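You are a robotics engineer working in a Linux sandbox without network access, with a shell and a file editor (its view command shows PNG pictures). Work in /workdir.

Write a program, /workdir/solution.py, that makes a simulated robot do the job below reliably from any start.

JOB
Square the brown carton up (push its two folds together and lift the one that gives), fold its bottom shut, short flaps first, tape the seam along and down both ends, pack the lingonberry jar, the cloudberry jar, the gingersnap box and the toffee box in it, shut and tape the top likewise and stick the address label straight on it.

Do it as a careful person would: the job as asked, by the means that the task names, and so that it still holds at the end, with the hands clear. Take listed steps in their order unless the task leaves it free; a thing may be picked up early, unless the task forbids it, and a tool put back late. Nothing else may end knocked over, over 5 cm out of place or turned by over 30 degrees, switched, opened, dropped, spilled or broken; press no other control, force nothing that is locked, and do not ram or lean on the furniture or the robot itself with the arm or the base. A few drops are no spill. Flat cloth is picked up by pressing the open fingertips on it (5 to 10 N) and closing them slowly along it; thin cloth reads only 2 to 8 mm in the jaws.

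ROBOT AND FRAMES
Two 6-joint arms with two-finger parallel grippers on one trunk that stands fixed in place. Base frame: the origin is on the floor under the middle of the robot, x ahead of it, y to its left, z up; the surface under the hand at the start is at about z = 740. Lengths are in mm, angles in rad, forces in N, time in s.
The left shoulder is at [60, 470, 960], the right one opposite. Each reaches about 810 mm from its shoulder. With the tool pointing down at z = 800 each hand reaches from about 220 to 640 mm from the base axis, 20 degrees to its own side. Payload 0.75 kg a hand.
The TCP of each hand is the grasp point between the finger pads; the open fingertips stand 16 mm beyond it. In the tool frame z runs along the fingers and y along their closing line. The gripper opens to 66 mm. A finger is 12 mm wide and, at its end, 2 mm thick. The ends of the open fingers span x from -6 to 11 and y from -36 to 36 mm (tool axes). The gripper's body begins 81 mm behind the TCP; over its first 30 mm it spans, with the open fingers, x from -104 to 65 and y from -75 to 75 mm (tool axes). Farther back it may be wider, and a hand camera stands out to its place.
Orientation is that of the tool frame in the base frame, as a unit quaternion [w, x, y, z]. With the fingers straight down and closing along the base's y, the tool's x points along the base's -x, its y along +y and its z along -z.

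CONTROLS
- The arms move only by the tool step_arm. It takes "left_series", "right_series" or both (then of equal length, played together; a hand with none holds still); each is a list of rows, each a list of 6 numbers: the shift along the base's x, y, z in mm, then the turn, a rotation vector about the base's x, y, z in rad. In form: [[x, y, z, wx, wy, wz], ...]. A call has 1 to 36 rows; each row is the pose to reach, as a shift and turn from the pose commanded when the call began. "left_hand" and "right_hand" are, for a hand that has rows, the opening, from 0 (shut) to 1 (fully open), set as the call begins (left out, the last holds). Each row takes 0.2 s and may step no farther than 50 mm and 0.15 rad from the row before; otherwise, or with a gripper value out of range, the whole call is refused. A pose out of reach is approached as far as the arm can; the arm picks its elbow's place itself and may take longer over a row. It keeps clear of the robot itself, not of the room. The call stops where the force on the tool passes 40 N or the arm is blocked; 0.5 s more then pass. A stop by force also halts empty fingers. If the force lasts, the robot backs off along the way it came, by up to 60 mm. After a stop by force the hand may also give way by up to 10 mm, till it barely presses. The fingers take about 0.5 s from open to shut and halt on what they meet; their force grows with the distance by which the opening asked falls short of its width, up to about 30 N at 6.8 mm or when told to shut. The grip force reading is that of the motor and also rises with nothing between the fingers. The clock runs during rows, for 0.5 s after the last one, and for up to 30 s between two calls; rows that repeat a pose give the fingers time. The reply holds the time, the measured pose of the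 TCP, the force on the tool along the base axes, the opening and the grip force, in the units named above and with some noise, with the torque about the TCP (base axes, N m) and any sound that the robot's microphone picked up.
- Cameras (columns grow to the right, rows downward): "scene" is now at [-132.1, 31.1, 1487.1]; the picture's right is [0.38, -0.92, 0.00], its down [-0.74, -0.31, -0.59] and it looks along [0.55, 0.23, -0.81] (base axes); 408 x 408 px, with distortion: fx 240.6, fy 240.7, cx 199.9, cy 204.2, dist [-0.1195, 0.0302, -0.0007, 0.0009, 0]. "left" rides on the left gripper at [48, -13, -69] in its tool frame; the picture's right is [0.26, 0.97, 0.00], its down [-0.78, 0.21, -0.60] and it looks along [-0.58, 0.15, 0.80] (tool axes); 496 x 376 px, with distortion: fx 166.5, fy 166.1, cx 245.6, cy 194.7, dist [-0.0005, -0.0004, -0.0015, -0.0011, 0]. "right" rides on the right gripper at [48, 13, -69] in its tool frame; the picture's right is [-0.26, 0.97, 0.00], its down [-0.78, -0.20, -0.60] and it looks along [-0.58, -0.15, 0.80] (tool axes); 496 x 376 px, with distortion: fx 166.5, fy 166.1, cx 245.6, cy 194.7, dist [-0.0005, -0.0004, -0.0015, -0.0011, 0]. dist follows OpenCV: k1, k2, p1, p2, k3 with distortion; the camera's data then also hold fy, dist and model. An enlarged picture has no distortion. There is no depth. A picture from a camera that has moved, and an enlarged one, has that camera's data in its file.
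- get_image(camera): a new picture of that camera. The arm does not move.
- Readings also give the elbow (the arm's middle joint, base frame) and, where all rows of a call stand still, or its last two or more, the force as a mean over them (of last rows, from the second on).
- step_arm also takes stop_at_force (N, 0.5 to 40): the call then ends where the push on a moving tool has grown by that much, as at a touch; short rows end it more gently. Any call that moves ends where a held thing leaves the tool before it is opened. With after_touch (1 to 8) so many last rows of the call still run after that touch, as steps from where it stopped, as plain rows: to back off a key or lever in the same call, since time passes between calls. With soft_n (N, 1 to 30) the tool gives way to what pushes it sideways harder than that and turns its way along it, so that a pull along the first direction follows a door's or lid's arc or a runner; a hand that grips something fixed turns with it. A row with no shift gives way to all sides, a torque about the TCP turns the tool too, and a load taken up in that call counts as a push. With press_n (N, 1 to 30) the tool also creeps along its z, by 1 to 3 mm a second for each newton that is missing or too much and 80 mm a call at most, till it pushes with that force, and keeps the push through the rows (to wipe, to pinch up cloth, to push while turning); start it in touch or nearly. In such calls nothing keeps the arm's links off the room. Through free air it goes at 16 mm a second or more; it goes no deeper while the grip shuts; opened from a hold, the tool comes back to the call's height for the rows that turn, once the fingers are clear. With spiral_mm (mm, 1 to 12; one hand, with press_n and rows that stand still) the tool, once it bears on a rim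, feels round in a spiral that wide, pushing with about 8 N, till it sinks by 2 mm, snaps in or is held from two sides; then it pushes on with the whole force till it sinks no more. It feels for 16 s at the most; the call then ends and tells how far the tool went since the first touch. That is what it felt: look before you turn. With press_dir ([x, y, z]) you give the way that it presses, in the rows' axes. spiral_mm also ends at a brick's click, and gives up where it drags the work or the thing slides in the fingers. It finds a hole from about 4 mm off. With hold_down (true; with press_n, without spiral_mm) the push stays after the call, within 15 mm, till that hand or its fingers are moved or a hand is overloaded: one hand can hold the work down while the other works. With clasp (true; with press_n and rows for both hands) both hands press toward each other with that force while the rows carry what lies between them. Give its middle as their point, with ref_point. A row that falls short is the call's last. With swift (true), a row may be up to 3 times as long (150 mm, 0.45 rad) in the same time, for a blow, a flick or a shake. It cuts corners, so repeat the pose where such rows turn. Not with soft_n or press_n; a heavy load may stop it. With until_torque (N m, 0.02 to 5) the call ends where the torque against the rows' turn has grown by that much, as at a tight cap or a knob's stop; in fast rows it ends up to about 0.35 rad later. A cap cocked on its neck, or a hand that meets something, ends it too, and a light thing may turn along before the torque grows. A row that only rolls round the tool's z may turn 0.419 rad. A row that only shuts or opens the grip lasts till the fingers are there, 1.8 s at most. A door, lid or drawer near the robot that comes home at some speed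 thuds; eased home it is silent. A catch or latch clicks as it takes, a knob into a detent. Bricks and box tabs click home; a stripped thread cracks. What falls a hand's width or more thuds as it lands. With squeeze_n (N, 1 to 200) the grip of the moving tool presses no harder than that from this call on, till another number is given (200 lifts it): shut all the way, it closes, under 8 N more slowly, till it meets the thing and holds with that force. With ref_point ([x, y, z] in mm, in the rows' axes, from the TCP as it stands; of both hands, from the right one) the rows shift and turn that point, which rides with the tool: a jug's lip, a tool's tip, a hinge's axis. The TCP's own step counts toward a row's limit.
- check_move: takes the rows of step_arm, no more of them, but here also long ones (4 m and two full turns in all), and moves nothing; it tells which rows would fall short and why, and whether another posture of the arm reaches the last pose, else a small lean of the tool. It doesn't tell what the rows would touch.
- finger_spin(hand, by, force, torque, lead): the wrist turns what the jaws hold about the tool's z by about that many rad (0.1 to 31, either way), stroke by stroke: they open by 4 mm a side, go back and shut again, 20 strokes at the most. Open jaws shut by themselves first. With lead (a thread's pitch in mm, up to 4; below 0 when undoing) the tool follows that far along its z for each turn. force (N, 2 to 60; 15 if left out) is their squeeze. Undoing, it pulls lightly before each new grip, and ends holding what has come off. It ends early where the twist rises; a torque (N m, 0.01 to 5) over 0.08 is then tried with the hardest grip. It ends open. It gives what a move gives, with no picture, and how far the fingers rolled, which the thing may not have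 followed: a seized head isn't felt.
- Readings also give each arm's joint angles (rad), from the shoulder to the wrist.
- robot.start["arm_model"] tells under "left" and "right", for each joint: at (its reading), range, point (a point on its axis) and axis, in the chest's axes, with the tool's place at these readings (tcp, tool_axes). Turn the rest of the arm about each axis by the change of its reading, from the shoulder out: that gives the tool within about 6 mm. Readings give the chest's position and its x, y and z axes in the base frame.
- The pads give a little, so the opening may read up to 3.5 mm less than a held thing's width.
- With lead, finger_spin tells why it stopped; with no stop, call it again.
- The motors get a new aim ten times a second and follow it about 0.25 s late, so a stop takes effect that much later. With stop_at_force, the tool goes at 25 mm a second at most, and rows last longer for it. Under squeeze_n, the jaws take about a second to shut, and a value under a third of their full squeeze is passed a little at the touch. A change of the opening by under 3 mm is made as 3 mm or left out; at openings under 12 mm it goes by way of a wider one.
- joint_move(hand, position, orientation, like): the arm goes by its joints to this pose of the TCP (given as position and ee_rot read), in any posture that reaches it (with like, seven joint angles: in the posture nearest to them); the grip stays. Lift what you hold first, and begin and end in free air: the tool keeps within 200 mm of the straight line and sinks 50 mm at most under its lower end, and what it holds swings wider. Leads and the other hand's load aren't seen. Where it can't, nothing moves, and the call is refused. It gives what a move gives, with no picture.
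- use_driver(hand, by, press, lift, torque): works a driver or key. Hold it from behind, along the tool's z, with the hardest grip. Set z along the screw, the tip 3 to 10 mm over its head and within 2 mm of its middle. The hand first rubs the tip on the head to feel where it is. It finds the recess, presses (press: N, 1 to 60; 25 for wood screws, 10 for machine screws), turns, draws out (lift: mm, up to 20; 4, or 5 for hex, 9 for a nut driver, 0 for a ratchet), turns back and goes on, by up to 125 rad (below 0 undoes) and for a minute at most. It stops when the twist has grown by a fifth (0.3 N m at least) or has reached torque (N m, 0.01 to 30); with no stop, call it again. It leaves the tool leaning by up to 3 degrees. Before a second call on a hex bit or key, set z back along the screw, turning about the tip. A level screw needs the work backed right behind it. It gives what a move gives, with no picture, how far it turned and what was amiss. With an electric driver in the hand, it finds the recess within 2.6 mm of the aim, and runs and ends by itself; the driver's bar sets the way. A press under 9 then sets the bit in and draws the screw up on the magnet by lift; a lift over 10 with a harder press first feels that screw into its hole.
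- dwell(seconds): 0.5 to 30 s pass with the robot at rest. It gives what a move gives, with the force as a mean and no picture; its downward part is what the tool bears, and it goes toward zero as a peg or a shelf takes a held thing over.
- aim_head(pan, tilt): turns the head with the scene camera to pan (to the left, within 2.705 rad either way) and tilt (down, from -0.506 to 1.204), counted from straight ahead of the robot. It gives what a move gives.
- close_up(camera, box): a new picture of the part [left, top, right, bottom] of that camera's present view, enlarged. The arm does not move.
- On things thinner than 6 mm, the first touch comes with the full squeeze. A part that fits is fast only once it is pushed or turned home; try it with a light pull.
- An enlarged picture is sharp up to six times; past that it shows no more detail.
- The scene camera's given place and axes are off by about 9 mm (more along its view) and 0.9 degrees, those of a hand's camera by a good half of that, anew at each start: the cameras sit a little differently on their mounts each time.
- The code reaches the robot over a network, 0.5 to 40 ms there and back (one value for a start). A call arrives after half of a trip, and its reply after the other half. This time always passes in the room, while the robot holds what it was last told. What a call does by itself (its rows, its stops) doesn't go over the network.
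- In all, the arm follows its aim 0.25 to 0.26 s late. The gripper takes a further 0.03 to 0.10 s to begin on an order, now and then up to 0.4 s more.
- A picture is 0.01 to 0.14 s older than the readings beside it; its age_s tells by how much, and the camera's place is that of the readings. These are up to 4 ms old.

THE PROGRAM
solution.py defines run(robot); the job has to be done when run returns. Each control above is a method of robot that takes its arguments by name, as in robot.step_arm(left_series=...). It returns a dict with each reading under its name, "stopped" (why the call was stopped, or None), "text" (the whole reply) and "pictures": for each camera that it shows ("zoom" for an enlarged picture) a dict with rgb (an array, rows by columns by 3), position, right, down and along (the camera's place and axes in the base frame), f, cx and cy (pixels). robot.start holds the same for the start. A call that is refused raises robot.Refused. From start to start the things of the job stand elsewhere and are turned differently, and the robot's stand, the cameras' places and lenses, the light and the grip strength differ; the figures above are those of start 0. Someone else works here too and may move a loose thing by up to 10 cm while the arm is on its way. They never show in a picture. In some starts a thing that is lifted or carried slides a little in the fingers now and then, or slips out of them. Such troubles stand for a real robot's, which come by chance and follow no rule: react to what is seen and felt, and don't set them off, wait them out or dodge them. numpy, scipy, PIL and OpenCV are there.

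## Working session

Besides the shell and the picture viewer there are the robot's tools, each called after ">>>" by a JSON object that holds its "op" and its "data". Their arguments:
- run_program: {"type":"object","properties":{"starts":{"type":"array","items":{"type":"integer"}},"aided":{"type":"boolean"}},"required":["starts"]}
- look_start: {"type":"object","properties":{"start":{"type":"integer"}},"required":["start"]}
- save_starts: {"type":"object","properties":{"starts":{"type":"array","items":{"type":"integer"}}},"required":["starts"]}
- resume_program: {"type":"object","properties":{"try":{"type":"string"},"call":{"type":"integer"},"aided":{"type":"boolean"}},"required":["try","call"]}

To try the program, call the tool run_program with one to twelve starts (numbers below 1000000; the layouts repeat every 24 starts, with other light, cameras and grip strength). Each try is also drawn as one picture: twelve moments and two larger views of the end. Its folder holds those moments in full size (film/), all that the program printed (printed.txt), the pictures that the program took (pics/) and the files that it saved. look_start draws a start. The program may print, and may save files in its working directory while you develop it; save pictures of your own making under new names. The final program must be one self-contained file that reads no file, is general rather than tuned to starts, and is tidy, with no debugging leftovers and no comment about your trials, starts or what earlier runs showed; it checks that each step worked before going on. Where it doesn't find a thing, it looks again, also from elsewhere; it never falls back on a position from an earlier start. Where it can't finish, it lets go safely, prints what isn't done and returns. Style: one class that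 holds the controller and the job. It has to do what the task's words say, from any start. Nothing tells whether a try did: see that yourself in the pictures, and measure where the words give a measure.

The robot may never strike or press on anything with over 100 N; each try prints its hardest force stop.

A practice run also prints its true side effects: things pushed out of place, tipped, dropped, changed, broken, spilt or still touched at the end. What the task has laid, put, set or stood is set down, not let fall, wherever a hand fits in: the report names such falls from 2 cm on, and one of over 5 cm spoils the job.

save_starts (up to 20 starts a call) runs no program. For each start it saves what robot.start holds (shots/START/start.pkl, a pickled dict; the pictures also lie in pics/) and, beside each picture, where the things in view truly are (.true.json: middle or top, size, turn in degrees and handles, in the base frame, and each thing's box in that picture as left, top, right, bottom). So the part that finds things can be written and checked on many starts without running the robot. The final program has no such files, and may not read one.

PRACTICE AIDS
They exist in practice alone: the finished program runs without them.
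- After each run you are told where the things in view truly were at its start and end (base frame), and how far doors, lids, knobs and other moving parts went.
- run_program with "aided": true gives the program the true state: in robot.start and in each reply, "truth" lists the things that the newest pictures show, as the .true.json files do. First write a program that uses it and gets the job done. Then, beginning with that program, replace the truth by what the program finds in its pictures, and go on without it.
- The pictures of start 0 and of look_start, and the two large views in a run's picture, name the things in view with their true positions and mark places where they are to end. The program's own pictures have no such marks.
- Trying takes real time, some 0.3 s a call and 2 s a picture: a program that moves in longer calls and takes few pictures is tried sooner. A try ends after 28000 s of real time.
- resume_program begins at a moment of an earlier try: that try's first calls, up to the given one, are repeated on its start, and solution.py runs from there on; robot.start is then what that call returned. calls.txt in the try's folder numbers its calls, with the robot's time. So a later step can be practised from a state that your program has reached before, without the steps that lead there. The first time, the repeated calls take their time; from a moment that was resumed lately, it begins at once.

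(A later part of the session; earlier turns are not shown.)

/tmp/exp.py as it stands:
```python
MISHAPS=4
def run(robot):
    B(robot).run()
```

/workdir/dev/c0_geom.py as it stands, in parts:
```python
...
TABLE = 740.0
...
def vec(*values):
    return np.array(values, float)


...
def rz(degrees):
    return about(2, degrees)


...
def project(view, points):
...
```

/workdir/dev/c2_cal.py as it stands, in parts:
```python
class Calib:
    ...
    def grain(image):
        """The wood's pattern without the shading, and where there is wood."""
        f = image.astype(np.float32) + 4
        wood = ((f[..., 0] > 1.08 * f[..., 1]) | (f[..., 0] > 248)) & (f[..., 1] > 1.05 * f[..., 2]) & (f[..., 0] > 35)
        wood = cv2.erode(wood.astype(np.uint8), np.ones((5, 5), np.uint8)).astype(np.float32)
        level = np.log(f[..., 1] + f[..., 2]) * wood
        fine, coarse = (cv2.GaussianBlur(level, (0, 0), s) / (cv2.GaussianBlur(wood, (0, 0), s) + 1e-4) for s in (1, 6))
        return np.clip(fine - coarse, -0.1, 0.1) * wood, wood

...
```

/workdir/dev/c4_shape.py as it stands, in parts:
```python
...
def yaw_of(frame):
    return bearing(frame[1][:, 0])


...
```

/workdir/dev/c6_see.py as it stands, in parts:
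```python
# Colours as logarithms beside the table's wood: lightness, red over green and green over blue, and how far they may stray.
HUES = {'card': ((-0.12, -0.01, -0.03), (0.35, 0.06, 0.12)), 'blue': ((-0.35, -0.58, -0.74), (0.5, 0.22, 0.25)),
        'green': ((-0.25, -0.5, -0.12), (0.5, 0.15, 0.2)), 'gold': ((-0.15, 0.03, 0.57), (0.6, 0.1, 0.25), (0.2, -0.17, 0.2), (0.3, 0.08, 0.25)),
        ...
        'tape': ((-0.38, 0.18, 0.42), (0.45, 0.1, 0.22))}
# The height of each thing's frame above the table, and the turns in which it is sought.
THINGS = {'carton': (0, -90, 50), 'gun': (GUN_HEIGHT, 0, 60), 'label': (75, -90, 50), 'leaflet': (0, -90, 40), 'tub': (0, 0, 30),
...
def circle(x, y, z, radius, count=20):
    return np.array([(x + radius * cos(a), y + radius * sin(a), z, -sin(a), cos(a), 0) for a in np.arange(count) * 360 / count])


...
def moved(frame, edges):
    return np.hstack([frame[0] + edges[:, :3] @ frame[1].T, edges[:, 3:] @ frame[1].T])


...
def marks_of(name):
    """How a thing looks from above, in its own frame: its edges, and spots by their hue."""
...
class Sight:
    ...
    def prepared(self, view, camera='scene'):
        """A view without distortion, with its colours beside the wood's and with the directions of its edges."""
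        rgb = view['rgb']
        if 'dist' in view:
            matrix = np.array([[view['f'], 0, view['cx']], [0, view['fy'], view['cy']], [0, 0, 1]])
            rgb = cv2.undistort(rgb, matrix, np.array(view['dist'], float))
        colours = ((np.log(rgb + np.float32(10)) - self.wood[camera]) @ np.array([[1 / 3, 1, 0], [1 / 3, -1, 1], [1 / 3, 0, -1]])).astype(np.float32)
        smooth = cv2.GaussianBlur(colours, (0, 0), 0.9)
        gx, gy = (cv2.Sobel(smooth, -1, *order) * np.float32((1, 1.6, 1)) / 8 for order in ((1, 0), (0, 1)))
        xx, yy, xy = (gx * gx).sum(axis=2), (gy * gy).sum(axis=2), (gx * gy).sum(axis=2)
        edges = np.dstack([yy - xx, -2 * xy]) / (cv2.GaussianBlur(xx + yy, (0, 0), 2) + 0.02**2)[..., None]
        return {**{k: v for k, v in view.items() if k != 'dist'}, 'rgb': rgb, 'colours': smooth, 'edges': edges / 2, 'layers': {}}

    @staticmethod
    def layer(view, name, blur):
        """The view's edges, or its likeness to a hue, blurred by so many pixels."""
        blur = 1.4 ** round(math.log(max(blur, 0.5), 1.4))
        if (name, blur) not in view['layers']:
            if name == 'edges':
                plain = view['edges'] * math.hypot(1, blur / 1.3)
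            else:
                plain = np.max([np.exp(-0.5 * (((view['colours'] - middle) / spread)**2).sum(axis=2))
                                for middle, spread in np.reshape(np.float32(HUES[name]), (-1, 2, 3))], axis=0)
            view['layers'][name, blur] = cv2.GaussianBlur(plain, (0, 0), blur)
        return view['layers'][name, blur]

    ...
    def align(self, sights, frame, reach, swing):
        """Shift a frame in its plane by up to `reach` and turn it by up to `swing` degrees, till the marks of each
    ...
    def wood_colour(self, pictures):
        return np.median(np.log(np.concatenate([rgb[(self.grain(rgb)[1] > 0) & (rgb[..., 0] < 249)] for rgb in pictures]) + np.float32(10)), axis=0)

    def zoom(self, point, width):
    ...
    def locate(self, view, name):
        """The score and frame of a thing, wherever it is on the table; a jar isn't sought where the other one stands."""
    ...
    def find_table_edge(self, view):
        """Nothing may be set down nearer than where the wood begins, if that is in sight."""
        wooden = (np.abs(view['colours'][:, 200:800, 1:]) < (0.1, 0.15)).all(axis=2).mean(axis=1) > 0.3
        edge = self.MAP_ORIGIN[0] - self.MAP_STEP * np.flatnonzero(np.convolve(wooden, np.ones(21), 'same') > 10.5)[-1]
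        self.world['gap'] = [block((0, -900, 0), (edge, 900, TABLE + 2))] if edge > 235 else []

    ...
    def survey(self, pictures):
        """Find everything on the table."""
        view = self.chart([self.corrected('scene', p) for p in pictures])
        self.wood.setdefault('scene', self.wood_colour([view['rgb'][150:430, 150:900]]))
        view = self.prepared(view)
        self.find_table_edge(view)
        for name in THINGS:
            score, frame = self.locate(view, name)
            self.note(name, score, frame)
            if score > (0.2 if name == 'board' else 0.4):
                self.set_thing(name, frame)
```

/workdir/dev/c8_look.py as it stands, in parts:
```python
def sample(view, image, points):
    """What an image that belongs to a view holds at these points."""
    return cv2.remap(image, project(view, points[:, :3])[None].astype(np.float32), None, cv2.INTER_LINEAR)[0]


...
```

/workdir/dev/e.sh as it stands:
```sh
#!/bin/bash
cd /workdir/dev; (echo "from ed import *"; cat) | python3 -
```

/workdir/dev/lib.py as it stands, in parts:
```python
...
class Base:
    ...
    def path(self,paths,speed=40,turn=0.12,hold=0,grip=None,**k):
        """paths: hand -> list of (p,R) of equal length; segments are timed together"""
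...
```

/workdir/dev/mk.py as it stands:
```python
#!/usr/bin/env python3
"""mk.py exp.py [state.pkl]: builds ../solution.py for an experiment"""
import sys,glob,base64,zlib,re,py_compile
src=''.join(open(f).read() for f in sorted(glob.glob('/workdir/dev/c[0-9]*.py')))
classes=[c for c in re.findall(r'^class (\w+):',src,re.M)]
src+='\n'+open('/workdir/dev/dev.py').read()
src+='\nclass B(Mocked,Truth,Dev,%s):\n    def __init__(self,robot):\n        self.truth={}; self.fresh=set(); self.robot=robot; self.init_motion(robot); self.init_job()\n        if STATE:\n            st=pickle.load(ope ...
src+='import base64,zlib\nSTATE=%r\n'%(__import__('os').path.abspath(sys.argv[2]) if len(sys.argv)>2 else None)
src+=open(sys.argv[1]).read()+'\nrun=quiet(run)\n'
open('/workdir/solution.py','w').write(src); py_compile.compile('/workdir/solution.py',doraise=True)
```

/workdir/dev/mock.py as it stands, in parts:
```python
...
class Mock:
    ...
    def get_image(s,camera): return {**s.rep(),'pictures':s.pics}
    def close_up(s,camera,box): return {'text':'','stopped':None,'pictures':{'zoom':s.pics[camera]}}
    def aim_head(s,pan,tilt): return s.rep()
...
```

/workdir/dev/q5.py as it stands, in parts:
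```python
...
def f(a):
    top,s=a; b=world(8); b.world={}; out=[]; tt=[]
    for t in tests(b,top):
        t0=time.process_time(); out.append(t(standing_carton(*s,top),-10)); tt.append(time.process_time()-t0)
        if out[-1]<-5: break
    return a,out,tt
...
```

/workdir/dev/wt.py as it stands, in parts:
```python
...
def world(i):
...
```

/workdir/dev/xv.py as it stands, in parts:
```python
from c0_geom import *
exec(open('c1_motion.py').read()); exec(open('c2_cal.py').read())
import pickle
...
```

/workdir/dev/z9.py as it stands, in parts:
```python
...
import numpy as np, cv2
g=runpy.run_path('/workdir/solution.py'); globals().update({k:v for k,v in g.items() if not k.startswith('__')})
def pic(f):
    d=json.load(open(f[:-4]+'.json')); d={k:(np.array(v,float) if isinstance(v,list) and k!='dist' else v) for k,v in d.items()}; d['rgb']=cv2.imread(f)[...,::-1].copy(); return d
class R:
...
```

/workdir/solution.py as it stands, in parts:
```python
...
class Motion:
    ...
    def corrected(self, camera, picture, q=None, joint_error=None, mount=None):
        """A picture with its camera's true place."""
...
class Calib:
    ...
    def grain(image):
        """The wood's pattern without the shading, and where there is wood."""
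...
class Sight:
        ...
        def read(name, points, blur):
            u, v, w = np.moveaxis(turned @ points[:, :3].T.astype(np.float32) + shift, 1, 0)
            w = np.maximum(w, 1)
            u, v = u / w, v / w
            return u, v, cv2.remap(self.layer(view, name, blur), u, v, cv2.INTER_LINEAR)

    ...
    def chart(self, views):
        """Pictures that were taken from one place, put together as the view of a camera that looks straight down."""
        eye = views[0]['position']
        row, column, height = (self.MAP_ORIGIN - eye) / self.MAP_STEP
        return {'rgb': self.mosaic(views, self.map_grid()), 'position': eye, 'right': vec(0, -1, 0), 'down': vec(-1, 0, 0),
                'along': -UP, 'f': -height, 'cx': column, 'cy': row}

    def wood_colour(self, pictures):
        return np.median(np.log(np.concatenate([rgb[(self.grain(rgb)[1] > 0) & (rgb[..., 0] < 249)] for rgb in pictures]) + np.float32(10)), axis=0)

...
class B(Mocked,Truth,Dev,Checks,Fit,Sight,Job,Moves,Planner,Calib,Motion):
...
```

View /workdir/pics/m.png

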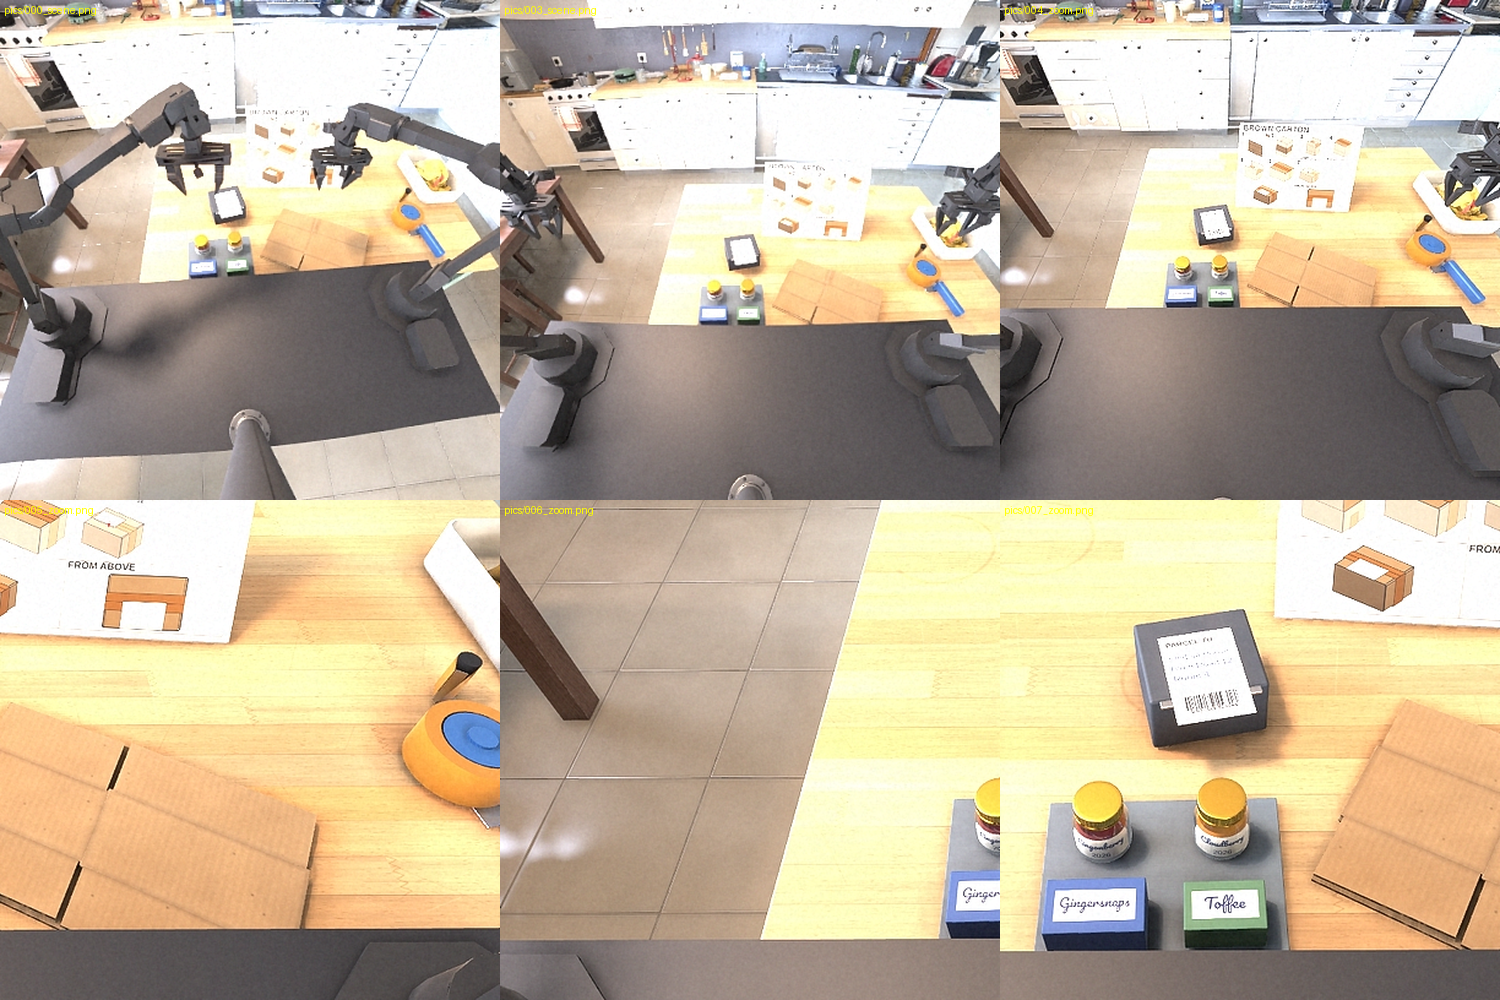

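```bash
cd /workdir/dev; cat go.sh; cat e40.py; cat > e41.py <<'EOF'
def run(robot):
    import numpy as np
    for tilt in (0.85,0.7,0.55,0.45,1.1):
        robot.aim_head(pan=0.0,tilt=tilt)
        p=robot.get_image(camera='scene')['pictures']['scene']
        d=np.array([520.,-200,740])-p['position']; z=d@p['along']; u,v=p['cx']+p['f']*(d@p['right'])/z,p['cy']+p['f']*(d@p['down'])/z
        q=robot.close_up(camera='scene',box=[int(u-30),int(v-30),int(u+30),int(min(v+30,407))])['pictures']['zoom']
        print(tilt,np.median(p['rgb'][int(v)-3:int(v)+4,int(u)-8:int(u)+9].reshape(-1,3),axis=0),np.median(q['rgb'].reshape(-1,3),axis=0),p['rgb'].mean().round())
EOF
cp e41.py ../solution.py
```

```text
#!/bin/bash
# go.sh 'python settings' [state] [exp.py]
(echo "$1"; cat /workdir/dev/${3:-f1.py}) > /tmp/exp.py; cd /workdir/dev; python3 mk.py /tmp/exp.py $2
def run(robot):
    b=B(robot)
    T=[t for t in pickle.load(open('/workdir/runs/118_start187/trace.pkl','rb')) if t['n']<=265][-1]
    b.n=266
    b.places['gun']=b.things['gun']; del b.world['gun']; b.set_grasp(GUN_GRASP); b.opening['right']=22
    for h in HANDS: b.aim[h]=T[h]['aim']; b.slack[h]=T[h]['slack']; b.trim[h]=T[h]['trim']; b.sent[h]=b.order(h,b.aim[h])
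    b.set_carton(b.with_flaps(90,LONG+SHORT))
    b.see_grasp()
    p,R=b.aimed('right'); b.follow({'right':[(p+vec(40,0,130),R)]})
    p,R=b.aimed('right'); R2=turn(np.radians(-30)*unit(np.cross(R[:,2],UP)))@R
    b.follow({'right':[(p,R2)]}); print('zz',b.pose('right')[1][2]); b.call('dwell',seconds=2); b.see_grasp(); b.follow({'right':[(p,R)]})
    b.put_gun_back()
```

>>> {"op": "run_program", "data": {"starts": [184]}}

```text
start 184: the program ran to its end; ended at 6 s after 15 calls; force stops 0; side effects: none; picture: runs/122_start184/film.png
truly, at the start (base frame, mm): brown carton middle [347.0, -225.0, 742.0], turned -119.0 degrees; lingonberry jar middle [326.0, 111.0, 781.0], turned -89.0 degrees; brown carton inside top [308.0, -203.0, 813.0], turned -119.0 degrees; cloudberry jar middle [329.0, 1.0, 781.0], turned -89.0 degrees; gingersnap box middle [240.0, 109.0, 768.0], turned -89.0 degrees; toffee box middle [242.0, -1.0, 765.0], turned -89.0 degrees; address label middle [474.0, 16.0, 815.0], turned -78.0 degrees; brown carton left wall middle [362.0, -198.0, 748.0], turned to 2.0 degrees (shut 90.0, open 0.0); brown carton back wall middle [279.0, -347.0, 751.0], turned to 178.0 degrees (shut 90.0, open 0.0); brown carton left top flap middle [434.0, -238.0, 748.0], turned to 0.0 degrees (shut 90.0, open 0.0); brown carton front top flap middle [423.0, -266.0, 742.0], turned to 0.0 degrees (shut 90.0, open 0.0); brown carton back top flap middle [355.0, -389.0, 751.0], turned to 0.0 degrees (shut 90.0, open 0.0); brown carton left bottom flap middle [289.0, -158.0, 748.0], turned to 0.0 degrees (shut 90.0, open 0.0); brown carton front bottom flap middle [271.0, -183.0, 742.0], turned to 0.0 degrees (shut 90.0, open 0.0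); brown carton back bottom flap middle [204.0, -305.0, 751.0], turned to 0.0 degrees (shut 90.0, open 0.0); preserve board middle [286.0, 55.0, 744.0], turned -89.0 degrees
truly, at the end (base frame, mm): brown carton middle [347.0, -225.0, 742.0], turned -119.0 degrees; lingonberry jar middle [326.0, 111.0, 781.0], turned -89.0 degrees; brown carton inside top [308.0, -203.0, 813.0], turned -119.0 degrees; cloudberry jar middle [329.0, 1.0, 781.0], turned -89.0 degrees; gingersnap box middle [240.0, 109.0, 768.0], turned -89.0 degrees; toffee box middle [242.0, -1.0, 765.0], turned -89.0 degrees; address label middle [474.0, 16.0, 815.0], turned -78.0 degrees; brown carton left wall middle [362.0, -198.0, 748.0], turned to 2.0 degrees (shut 90.0, open 0.0); brown carton left top flap middle [434.0, -238.0, 748.0], turned to 0.0 degrees (shut 90.0, open 0.0); brown carton back wall middle [279.0, -347.0, 751.0], turned to 178.0 degrees (shut 90.0, open 0.0); brown carton front top flap middle [423.0, -266.0, 742.0], turned to 0.0 degrees (shut 90.0, open 0.0); brown carton back top flap middle [355.0, -389.0, 751.0], turned to 0.0 degrees (shut 90.0, open 0.0); brown carton left bottom flap middle [289.0, -158.0, 748.0], turned to 0.0 degrees (shut 90.0, open 0.0); brown carton front bottom flap middle [271.0, -183.0, 742.0], turned to 0.0 degrees (shut 90.0, open 0.0); brown carton back bottom flap middle [204.0, -305.0, 751.0], turned to 0.0 degrees (shut 90.0, open 0.0); preserve board middle [286.0, 55.0, 744.0], turned -89.0 degrees
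truly, parts that move: brown carton left wall turns from 90 (shut) to 0 (open) degrees: 2 at the start, 2 to 2 on the way, 2 at the end; brown carton back wall turns from 90 (shut) to 0 (open) degrees: 178 at the start, 178 to 178 on the way, 178 at the end; brown carton left top flap turns from 90 (shut) to 0 (open) degrees: 0 at the start, 0 to 0 on the way, 0 at the end; brown carton front top flap turns from 90 (shut) to 0 (open) degrees: 0 at the start, 0 to 0 on the way, 0 at the end; brown carton back top flap turns from 90 (shut) to 0 (open) degrees: 0 at the start, 0 to 0 on the way, 0 at the end; brown carton left bottom flap turns from 90 (shut) to 0 (open) degrees: 0 at the start, 0 to 0 on the way, 0 at the end; brown carton front bottom flap turns from 90 (shut) to 0 (open) degrees: 0 at the start, 0 to 0 on the way, 0 at the end; brown carton back bottom flap turns from 90 (shut) to 0 (open) degrees: 0 at the start, 0 to 0 on the way, 0 at the end
0.85 [255. 254. 189.] [253. 227. 158.] 164.0
0.7 [255. 254. 187.] [253. 225. 156.] 175.0
0.55 [255. 255. 186.] [253. 222. 154.] 187.0
0.45 [255. 254. 183.] [253. 219. 151.] 196.0
1.1 [255. 255. 194.] [254. 229. 160.] 169.0
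```

```bash
cd /workdir/dev; ./go.sh 'MISHAPS=4' >/dev/null; cp ../solution.py /tmp/old_sol.py; ls ../runs | awk -F_ '$1>=100' | awk -F_ '{print $1}' | uniq -c | tr '\n' ' '; cat > z12.py <<'EOF'
import sys,glob,os,runpy,numpy as np
sys.argv=sys.argv[:1]+sys.argv[1:]
exec(open('z9.py').read().split("def replay")[0])
seen=set()
for D in sorted(glob.glob('/workdir/runs/1[01]*'))+['/workdir/runs/121_start197','/workdir/runs/121_start201']:
    st=int(D.split('start')[1])
    F=sorted(f for f in glob.glob(D+'/pics/*.png') if not os.path.basename(f).startswith('000'))
    if st in seen or len(F)<12 or 'scene' not in F[0] or not all('zoom' in f for f in F[1:5]): continue
    seen.add(st)
    b=B(R()); rgb=b.chart([b.corrected('scene',pic(f)) for f in F[1:5]])['rgb']
    m=b.grain(rgb)[1]>0
    old=np.exp(b.wood_colour([rgb[150:430,150:900]]))-10
    part=np.s_[170:400,420:850]; px=rgb[part][m[part]]; L=np.log(px+10.); un=px[:,0]<249
    H=[pic(f)['rgb'] for f in F[5:23] if 'left' in f or 'right' in f]; hs=[np.mean([ (p[...,0][b.grain(p)[1]>0]>=249).mean() for p in H[k::2]]) for k in(0,1)]
    print(st,st%24,old.round(),np.median(px,axis=0),'clip %.2f'%(1-un.mean()),'rg %.2f gb %.2f'%tuple(-np.diff(np.median(L[un],axis=0))),'hands %.2f %.2f'%tuple(hs))
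EOF
python3 z12.py
```

```text
      1 100       1 101       1 102       1 103       1 104       1 105       1 106       1 107       4 108       1 109       1 110       1 111       1 112       1 113       4 114       4 115       8 116      12 117      12 118       1 119       1 120       6 121       1 122 123 3 [153. 105.  62.] [132.  90.  55.] clip 0.00 rg 0.35 gb 0.43 hands 0.01 0.01
127 7 [138.  98.  67.] [128.  88.  59.] clip 0.00 rg 0.34 gb 0.35 hands 0.00 0.00
129 9 [201. 144.  88.] [191. 137.  83.] clip 0.02 rg 0.31 gb 0.45 hands 0.03 0.03
140 20 [145. 105.  68.] [138.  99.  64.] clip 0.00 rg 0.31 gb 0.39 hands 0.01 0.01
144 0 [157. 110.  65.] [146. 101.  62.] clip 0.00 rg 0.34 gb 0.43 hands 0.06 0.01
145 1 [145. 108.  73.] [136. 101.  69.] clip 0.00 rg 0.27 gb 0.34 hands 0.01 0.00
146 2 [139. 104.  75.] [129.  97.  71.] clip 0.00 rg 0.26 gb 0.28 hands 0.00 0.00
148 4 [210. 158. 106.] [212. 159. 107.] clip 0.19 rg 0.27 gb 0.37 hands 0.09 0.02
149 5 [149. 110.  73.] [139. 103.  70.] clip 0.00 rg 0.28 gb 0.35 hands 0.00 0.00
150 6 [191. 145. 101.] [195. 149. 103.] clip 0.12 rg 0.26 gb 0.33 hands 0.09 0.00
152 8 [147.  99.  63.] [139.  93.  60.] clip 0.00 rg 0.37 gb 0.39 hands 0.02 0.01
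153 9 [192. 139.  89.] [186. 134.  86.] clip 0.00 rg 0.31 gb 0.42 hands 0.17 0.00
147 3 [157. 118.  75.] [138. 103.  68.] clip 0.00 rg 0.27 gb 0.37 hands 0.03 0.01
151 7 [150. 100.  59.] [141.  91.  53.] clip 0.00 rg 0.40 gb 0.47 hands 0.06 0.03
154 10 [141. 102.  64.] [126.  92.  60.] clip 0.00 rg 0.29 gb 0.38 hands 0.00 0.01
156 12 [166. 117.  70.] [152. 106.  65.] clip 0.00 rg 0.33 gb 0.44 hands 0.03 0.00
157 13 [169. 123.  81.] [160. 115.  74.] clip 0.00 rg 0.31 gb 0.40 hands 0.29 0.00
158 14 [167. 118.  72.] [156. 110.  68.] clip 0.00 rg 0.32 gb 0.43 hands 0.03 0.01
159 15 [170. 125.  80.] [167. 120.  76.] clip 0.00 rg 0.31 gb 0.41 hands 0.08 0.00
155 11 [171. 117.  71.] [159. 106.  64.] clip 0.01 rg 0.38 gb 0.46 hands 0.00 0.00
160 16 [171. 118.  73.] [164. 111.  66.] clip 0.02 rg 0.36 gb 0.47 hands 0.00 0.01
161 17 [186. 126.  77.] [175. 116.  68.] clip 0.00 rg 0.38 gb 0.48 hands 0.02 0.01
162 18 [159. 112.  73.] [153. 107.  71.] clip 0.00 rg 0.33 gb 0.37 hands 0.00 0.04
163 19 [159. 111.  68.] [149. 103.  64.] clip 0.00 rg 0.34 gb 0.42 hands 0.05 0.00
165 21 [151. 107.  72.] [144. 102.  67.] clip 0.00 rg 0.32 gb 0.37 hands 0.00 0.00
166 22 [163. 116.  76.] [154. 109.  71.] clip 0.00 rg 0.32 gb 0.38 hands 0.00 0.02
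167 23 [165. 119.  77.] [157. 114.  75.] clip 0.00 rg 0.30 gb 0.38 hands 0.10 0.00
168 0 [164. 117.  71.] [156. 112.  69.] clip 0.00 rg 0.31 gb 0.43 hands 0.09 0.02
170 2 [153. 108.  67.] [140.  98.  63.] clip 0.00 rg 0.33 gb 0.39 hands 0.01 0.00
171 3 [146. 117.  86.] [132. 105.  79.] clip 0.00 rg 0.21 gb 0.26 hands 0.02 0.00
174 6 [180. 130.  86.] [168. 123.  81.] clip 0.00 rg 0.29 gb 0.38 hands 0.27 0.11
175 7 [154. 113.  75.] [143. 103.  67.] clip 0.00 rg 0.30 gb 0.38 hands 0.00 0.00
178 10 [197. 142.  93.] [184. 134.  86.] clip 0.01 rg 0.30 gb 0.41 hands 0.03 0.00
179 11 [159. 115.  77.] [142.  98.  66.] clip 0.00 rg 0.34 gb 0.35 hands 0.01 0.00
184 16 [203. 174. 133.] [253. 216. 148.] clip 0.69 rg 0.26 gb 0.33 hands 0.00 0.03
185 17 [157. 107.  68.] [143.  94.  59.] clip 0.00 rg 0.39 gb 0.41 hands 0.04 0.03
186 18 [153. 117.  83.] [148. 113.  81.] clip 0.00 rg 0.25 gb 0.30 hands 0.07 0.02
187 19 [180. 125.  79.] [171. 119.  76.] clip 0.01 rg 0.34 gb 0.41 hands 0.03 0.03
189 21 [152. 112.  81.] [146. 107.  77.] clip 0.00 rg 0.29 gb 0.30 hands 0.01 0.00
197 5 [150. 108.  69.] [134.  95.  62.] clip 0.00 rg 0.32 gb 0.38 hands 0.02 0.00
201 9 [180. 130.  86.] [167. 122.  81.] clip 0.00 rg 0.29 gb 0.38 hands 0.04 0.01
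```

```bash
cd /workdir/dev; ./e.sh <<'EOF'
sub('c6_see.py',"""        colours = ((np.log(rgb + np.float32(10)) - self.wood[camera]) @ np.array([[1 / 3, 1, 0], [1 / 3, -1, 1], [1 / 3, 0, -1]])).astype(np.float32)
""","""        wood, (red, green, blue) = self.wood[camera], np.moveaxis(np.log(rgb + np.float32(10)), 2, 0)
        red = np.where(rgb[..., 0] < GLARE, red, np.maximum(red, green + np.minimum(0.8 * (green - blue), wood[0] - wood[1])))
        colours = ((np.dstack([red, green, blue]) - wood) @ np.array([[1 / 3, 1, 0], [1 / 3, -1, 1], [1 / 3, 0, -1]])).astype(np.float32)
""")
sub('c6_see.py',"""        return {**{k: v for k, v in view.items() if k != 'dist'}, 'rgb': rgb, 'colours': smooth, 'edges': edges / 2, 'layers': {}}
""","""        return {**{k: v for k, v in view.items() if k != 'dist'}, 'rgb': rgb, 'colours': smooth, 'edges': edges / 2, 'layers': {},
                'lightest': np.float32((math.log(GLARE + 10) - wood.mean(), 9, 9))}
""")
sub('c6_see.py',"""(((view['colours'] - middle) / spread)**2)""","""(((view['colours'] - np.minimum(middle, view['lightest'])) / spread)**2)""")
sub('c6_see.py',"""        return np.median(np.log(np.concatenate([rgb[(self.grain(rgb)[1] > 0) & (rgb[..., 0] < 249)] for rgb in pictures]) + np.float32(10)), axis=0)
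""","""        \"\"\"Where it glares, the wood is as much redder than green as it is elsewhere.\"\"\"
        pixels = np.concatenate([rgb[self.grain(rgb)[1] > 0] for rgb in pictures])
        red, green, blue = np.log(pixels + np.float32(10)).T
        return np.array([np.median(green) + np.median((red - green)[pixels[:, 0] < GLARE]), np.median(green), np.median(blue)])
""")
sub('c6_see.py',"""# The height of each thing's frame""","""GLARE = 249         # pixel values from here up may have been cut off
# The height of each thing's frame""")
sub('c2_cal.py',"(f[..., 0] > 248))","(image[..., 0] >= GLARE - 4))")
sub('c6_see.py',"view['colours'][:, 200:800, 1:]","view['colours'][:, 300:800, 1:]")
EOF
./go.sh 'MISHAPS=4' >/dev/null; cat > z13.py <<'EOF'
import sys,glob,os,runpy,numpy as np
exec(open('z9.py').read().split("def replay")[0].replace('/workdir/solution.py',sys.argv[1]))
for D in sorted(sum([glob.glob('/workdir/runs/'+a) for a in sys.argv[2:]],[])):
    F=sorted(f for f in glob.glob(D+'/pics/*.png') if not os.path.basename(f).startswith('000'))
    b=B(R()); out=[]; b.note=lambda n,s,f:out.append('%s %.2f(%d,%d)'%(n[:4],s,*f[0][:2])); b.survey([pic(f) for f in F[1:5]])
    print(D[-3:],(np.exp(b.wood['scene'])-10).round(),'gap',[round(k[0][0]*2) for k in b.world['gap']],*out,flush=True)
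EOF
(python3 z13.py /tmp/old_sol.py 121_start184 116_start148 116_start150 121_start174 118_start171 118_start185 > /tmp/a.txt &  python3 z13.py /workdir/solution.py 121_start184 116_start148 116_start150 121_start174 118_start171 118_start185 > /tmp/b.txt; wait); sort -s -k1,1 /tmp/a.txt /tmp/b.txt; ls -d ../runs/11[4-7]*
```

```text
171 [146. 117.  86.] gap [] cart 0.69(409,-98) gun 0.83(426,-443) labe 0.89(524,112) leaf 0.56(673,-148) tub 0.75(665,-663) ging 0.70(308,228) toff 0.84(308,119) ling 0.82(394,118) clou 0.82(394,228) boar 0.61(350,174)
171 [142. 117.  86.] gap [] cart 0.69(409,-98) gun 0.85(426,-443) labe 0.87(524,112) leaf 0.54(673,-148) tub 0.76(664,-663) ging 0.67(308,228) toff 0.83(308,119) ling 0.77(394,118) clou 0.75(394,228) boar 0.60(350,174)
174 [180. 130.  86.] gap [] cart 0.70(384,-149) gun 0.83(438,-541) labe 0.85(523,141) leaf 0.75(682,-182) tub 0.65(661,-776) ging 0.72(297,192) toff 0.84(300,82) ling 0.92(385,194) clou 0.91(388,85) boar 0.67(344,139)
174 [175. 131.  86.] gap [] cart 0.70(383,-149) gun 0.86(438,-541) labe 0.83(523,141) leaf 0.72(682,-182) tub 0.67(661,-776) ging 0.68(297,192) toff 0.81(300,82) ling 0.89(388,85) clou 0.88(385,194) boar 0.67(344,139)
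184 [203. 174. 133.] gap [393] cart 0.48(334,549) gun 0.69(368,-690) labe 0.59(473,6) leaf 0.63(612,-279) tub 0.37(711,-440) ging 0.48(240,98) toff 0.58(243,-10) ling 0.81(326,100) clou 0.69(329,-8) boar 0.30(303,44)
184 [264. 218. 156.] gap [] cart 0.42(484,-264) gun 0.76(368,-690) labe 0.73(473,6) leaf 0.77(612,-279) tub 0.49(627,-869) ging 0.57(240,98) toff 0.69(243,-10) ling 0.90(326,100) clou 0.79(329,-8) boar 0.37(303,45)
185 [157. 107.  68.] gap [] cart 0.64(315,-166) gun 0.82(347,-549) labe 0.84(441,118) leaf 0.73(571,-143) tub 0.78(568,-758) ging 0.74(235,198) toff 0.82(240,89) ling 0.86(322,202) clou 0.82(327,93) boar 0.44(282,146)
185 [156. 107.  68.] gap [] cart 0.64(315,-166) gun 0.82(347,-549) labe 0.84(441,118) leaf 0.73(571,-143) tub 0.78(568,-758) ging 0.73(235,198) toff 0.81(240,89) ling 0.86(322,202) clou 0.82(327,93) boar 0.44(282,146)
../runs/114_start144
../runs/114_start145
../runs/114_start146
../runs/114_start148
../runs/115_start149
../runs/115_start150
../runs/115_start152
../runs/115_start153
../runs/116_start147
../runs/116_start149
../runs/116_start151
../runs/116_start154
../runs/116_start156
../runs/116_start157
../runs/116_start158
../runs/116_start159
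../runs/117_start146
../runs/117_start151
../runs/117_start154
../runs/117_start155
../runs/117_start156
../runs/117_start160
../runs/117_start161
../runs/117_start162
../runs/117_start163
../runs/117_start165
../runs/117_start166
../runs/117_start167
```

```bash
cd /workdir/dev; ./e.sh <<'EOF'
sub('c6_see.py',"""        return np.array([np.median(green) + np.median((red - green)[pixels[:, 0] < GLARE]), np.median(green), np.median(blue)])
""","""        glaring = pixels[:, 0] >= GLARE
        red[glaring] = np.maximum(red, green + np.median((red - green)[~glaring]))[glaring]
        return np.median([red, green, blue], axis=1)
""")
EOF
./go.sh 'MISHAPS=4' >/dev/null; cat > z14.py <<'EOF'
import sys,glob,os,runpy,numpy as np
exec(open('z9.py').read().split("def replay")[0])
D='/workdir/runs/121_start184'
F=sorted(f for f in glob.glob(D+'/pics/*.png') if not os.path.basename(f).startswith('000'))
b=B(R()); view=b.chart([b.corrected('scene',pic(f)) for f in F[1:5]]); b.wood['scene']=b.wood_colour([view['rgb'][150:430,150:900]]); view=b.prepared(view)
m=marks_of('carton'); s,f=b.align([(view,m)],(vec(347,-235,TABLE),rz(-119)),20,5); print(s,f[0],yaw_of(f),b.align([(view,(m[0],{}))],f,1,0)[0])
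s2,f2=b.locate(view,'carton'); print(s2,f2[0],yaw_of(f2),b.align([(view,(m[0],{}))],f2,1,0)[0])
print(sample(view,view['colours'],moved(f,m[1]['card'])).round(2).tolist())
im=view['rgb'].copy()
for fr,c in((f,(0,255,0)),(f2,(255,0,0))):
    for u,v in project(view,moved(fr,m[0])[:,:3]).astype(int): cv2.circle(im,(u,v),2,c,-1)
cv2.imwrite('/workdir/pics/m.png',im[...,::-1])
EOF
python3 z14.py
```

```text
0.3565131723880768 [ 351.5 -234.1  740. ] -118.755 0.46836403012275696
0.4177372455596924 [ 484.2 -264.1  740. ] -94.806 0.18469588458538055
[[-0.20999999344348907, 0.11999999731779099, 0.03999999910593033], [-0.18000000715255737, 0.10999999940395355, 0.019999999552965164], [-0.4300000071525574, 0.10000000149011612, 0.029999999329447746], [-0.8199999928474426, -0.11999999731779099, -0.3199999928474426], [-0.8299999833106995, -0.12999999523162842, -0.3199999928474426], [-0.8600000143051147, -0.14000000059604645, -0.3199999928474426], [-0.8899999856948853, -0.14000000059604645, -0.3400000035762787], [-0.3700000047683716, 0.05000000074505806, -0.09000000357627869], [-0.1599999964237213, 0.07999999821186066, -0.009999999776482582], [-0.15000000596046448, 0.07999999821186066, -0.0], [-0.14000000059604645, 0.07999999821186066, -0.009999999776482582], [-0.09000000357627869, 0.07000000029802322, -0.0], [-0.09000000357627869, 0.07000000029802322, 0.0], [-0.23000000417232513, 0.029999999329447746, -0.019999999552965164], [-0.09000000357627869, 0.07000000029802322, -0.0], [-0.10000000149011612, 0.07999999821186066, 0.009999999776482582], [-0.10000000149011612, 0.07999999821186066, 0.019999999552965164], [-0.14000000059604645, 0.10000000149011612, 0.009999999776482582], [-0.11999999731779099, 0.09000000357627869, 0.009999999776482582], [-0.17000000178813934, 0.10000000149011612, 0.009999999776482582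], [-0.14000000059604645, 0.07999999821186066, 0.009999999776482582], [-0.1599999964237213, 0.09000000357627869, 0.009999999776482582], [-0.1599999964237213, 0.09000000357627869, 0.0], [-0.17000000178813934, 0.09000000357627869, 0.009999999776482582], [-0.14000000059604645, 0.09000000357627869, 0.0], [-0.10999999940395355, 0.07999999821186066, 0.009999999776482582], [-0.1599999964237213, 0.09000000357627869, 0.0], [-0.14000000059604645, 0.07999999821186066, 0.019999999552965164]]
```

View /workdir/pics/m.png

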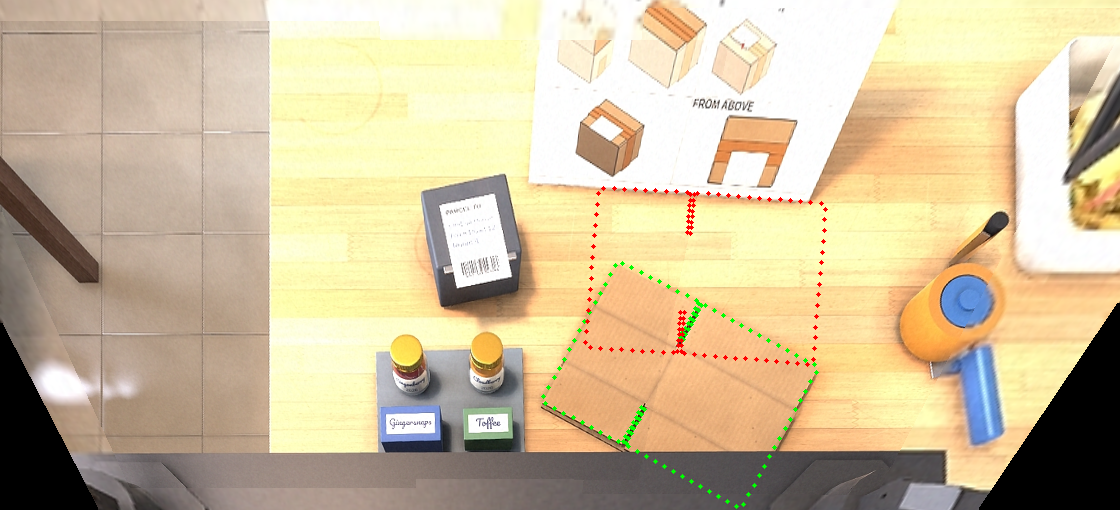

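```bash
cd /workdir/dev; ./e.sh <<'EOF'
sub('c6_see.py',"view['rgb'][150:430, 150:900]","view['rgb'][150:430, 320:900]")
sub('c6_see.py',"(0.35, 0.06, 0.12)","(0.35, 0.09, 0.14)")
EOF
./go.sh 'MISHAPS=4' >/dev/null; L="121_start184 114_start148 115_start150 121_start174 118_start171 118_start185 116_start151 117_start155 117_start160 116_start156"; (python3 z13.py /tmp/old_sol.py $L > /tmp/a.txt &  python3 z13.py /workdir/solution.py $L > /tmp/b.txt; wait); sort -s -k1,1 /tmp/a.txt /tmp/b.txt | sed 's/([^)]*)//3g'; python3 z9.py 121_start184 114_start148 118_start171
```

```text
148 [210. 158. 106.] gap [] cart 0.70(449,0) gun 0.84(372,-351) labe 0.77 leaf 0.73 tub 0.67 ging 0.69 toff 0.74 ling 0.80 clou 0.70 boar 0.57
148 [218. 164. 109.] gap [] cart 0.73(449,0) gun 0.84(372,-351) labe 0.79 leaf 0.78 tub 0.73 ging 0.70 toff 0.75 ling 0.89 clou 0.87 boar 0.58
150 [191. 145. 101.] gap [] cart 0.67(397,-158) gun 0.82(459,-559) labe 0.77 leaf 0.72 tub 0.68 ging 0.72 toff 0.85 ling 0.84 clou 0.80 boar 0.46
150 [195. 148. 103.] gap [] cart 0.69(397,-158) gun 0.83(459,-559) labe 0.77 leaf 0.71 tub 0.67 ging 0.73 toff 0.85 ling 0.84 clou 0.80 boar 0.47
151 [150. 100.  59.] gap [] cart 0.66(363,-222) gun 0.82(389,-602) labe 0.87 leaf 0.68 tub 0.71 ging 0.78 toff 0.84 ling 0.87 clou 0.81 boar 0.68
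151 [144.  94.  54.] gap [] cart 0.68(363,-222) gun 0.82(389,-603) labe 0.86 leaf 0.73 tub 0.72 ging 0.79 toff 0.86 ling 0.90 clou 0.82 boar 0.67
155 [171. 117.  71.] gap [243] cart 0.58(357,-131) gun 0.83(392,-428) labe 0.82 leaf 0.80 tub 0.70 ging 0.69 toff 0.81 ling 0.88 clou 0.79 boar 0.41
155 [159. 107.  64.] gap [243] cart 0.62(357,-132) gun 0.84(392,-428) labe 0.80 leaf 0.81 tub 0.72 ging 0.70 toff 0.82 ling 0.90 clou 0.83 boar 0.41
156 [166. 117.  70.] gap [] cart 0.57(307,-30) gun 0.82(329,-354) labe 0.75 leaf 0.82 tub 0.67 ging 0.71 toff 0.74 ling 0.92 clou 0.87 boar 0.31
156 [159. 112.  67.] gap [] cart 0.60(306,-30) gun 0.82(329,-354) labe 0.75 leaf 0.82 tub 0.70 ging 0.70 toff 0.73 ling 0.93 clou 0.88 boar 0.31
160 [171. 118.  73.] gap [] cart 0.56(364,-223) gun 0.80(377,-686) labe 0.78 leaf 0.80 tub 0.51 ging 0.75 toff 0.81 ling 0.83 clou 0.79 boar 0.39
160 [172. 118.  70.] gap [] cart 0.58(364,-223) gun 0.80(377,-686) labe 0.77 leaf 0.81 tub 0.52 ging 0.77 toff 0.82 ling 0.85 clou 0.81 boar 0.40
171 [146. 117.  86.] gap [] cart 0.69(409,-98) gun 0.83(426,-443) labe 0.89 leaf 0.56 tub 0.75 ging 0.70 toff 0.84 ling 0.82 clou 0.82 boar 0.61
171 [133. 106.  78.] gap [] cart 0.71(409,-98) gun 0.81(426,-443) labe 0.85 leaf 0.61 tub 0.74 ging 0.68 toff 0.84 ling 0.86 clou 0.84 boar 0.60
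174 [180. 130.  86.] gap [] cart 0.70(384,-149) gun 0.83(438,-541) labe 0.85 leaf 0.75 tub 0.65 ging 0.72 toff 0.84 ling 0.92 clou 0.91 boar 0.67
174 [167. 123.  81.] gap [] cart 0.73(383,-149) gun 0.85(438,-541) labe 0.84 leaf 0.75 tub 0.67 ging 0.68 toff 0.82 ling 0.91 clou 0.90 boar 0.67
184 [203. 174. 133.] gap [393] cart 0.48(334,549) gun 0.69(368,-690) labe 0.59 leaf 0.63 tub 0.37 ging 0.48 toff 0.58 ling 0.81 clou 0.69 boar 0.30
184 [294. 225. 156.] gap [] cart 0.62(351,-234) gun 0.70(368,-690) labe 0.86 leaf 0.81 tub 0.57 ging 0.68 toff 0.81 ling 0.90 clou 0.88 boar 0.49
185 [157. 107.  68.] gap [] cart 0.64(315,-166) gun 0.82(347,-549) labe 0.84 leaf 0.73 tub 0.78 ging 0.74 toff 0.82 ling 0.86 clou 0.82 boar 0.44
185 [148.  97.  60.] gap [] cart 0.66(315,-166) gun 0.83(347,-549) labe 0.82 leaf 0.77 tub 0.77 ging 0.76 toff 0.84 ling 0.92 clou 0.88 boar 0.44
114_start148 4 sat 0.15 wood 0.90 L  30 30 30 30 30 30 30 30 30  R  30 30 30 30 30 30 30 30 30 10
118_start171 3 sat 0.00 wood 0.84 L  30 30 30 30 30 30 30 30  0  R  30 30 30 30 30 30 30 30 30 10Traceback (most recent call last):
  File "/workdir/dev/z9.py", line 23, in <module>
    b,pictures,H=replay(D); s=b
                 ~~~~~~^^^
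  File "/workdir/dev/z9.py", line 11, in replay
    T=pickle.load(open(D+'/trace.pkl','rb')); T=[[t for t in T if t['n']<=int(l.split()[0])][-1] for l in open(D+'/calls.txt') if 'get_image' in l]
                  ~~~~^^^^^^^^^^^^^^^^^^^^^
FileNotFoundError: [Errno 2] No such file or directory: '/workdir/runs/121_start184/trace.pkl'
```

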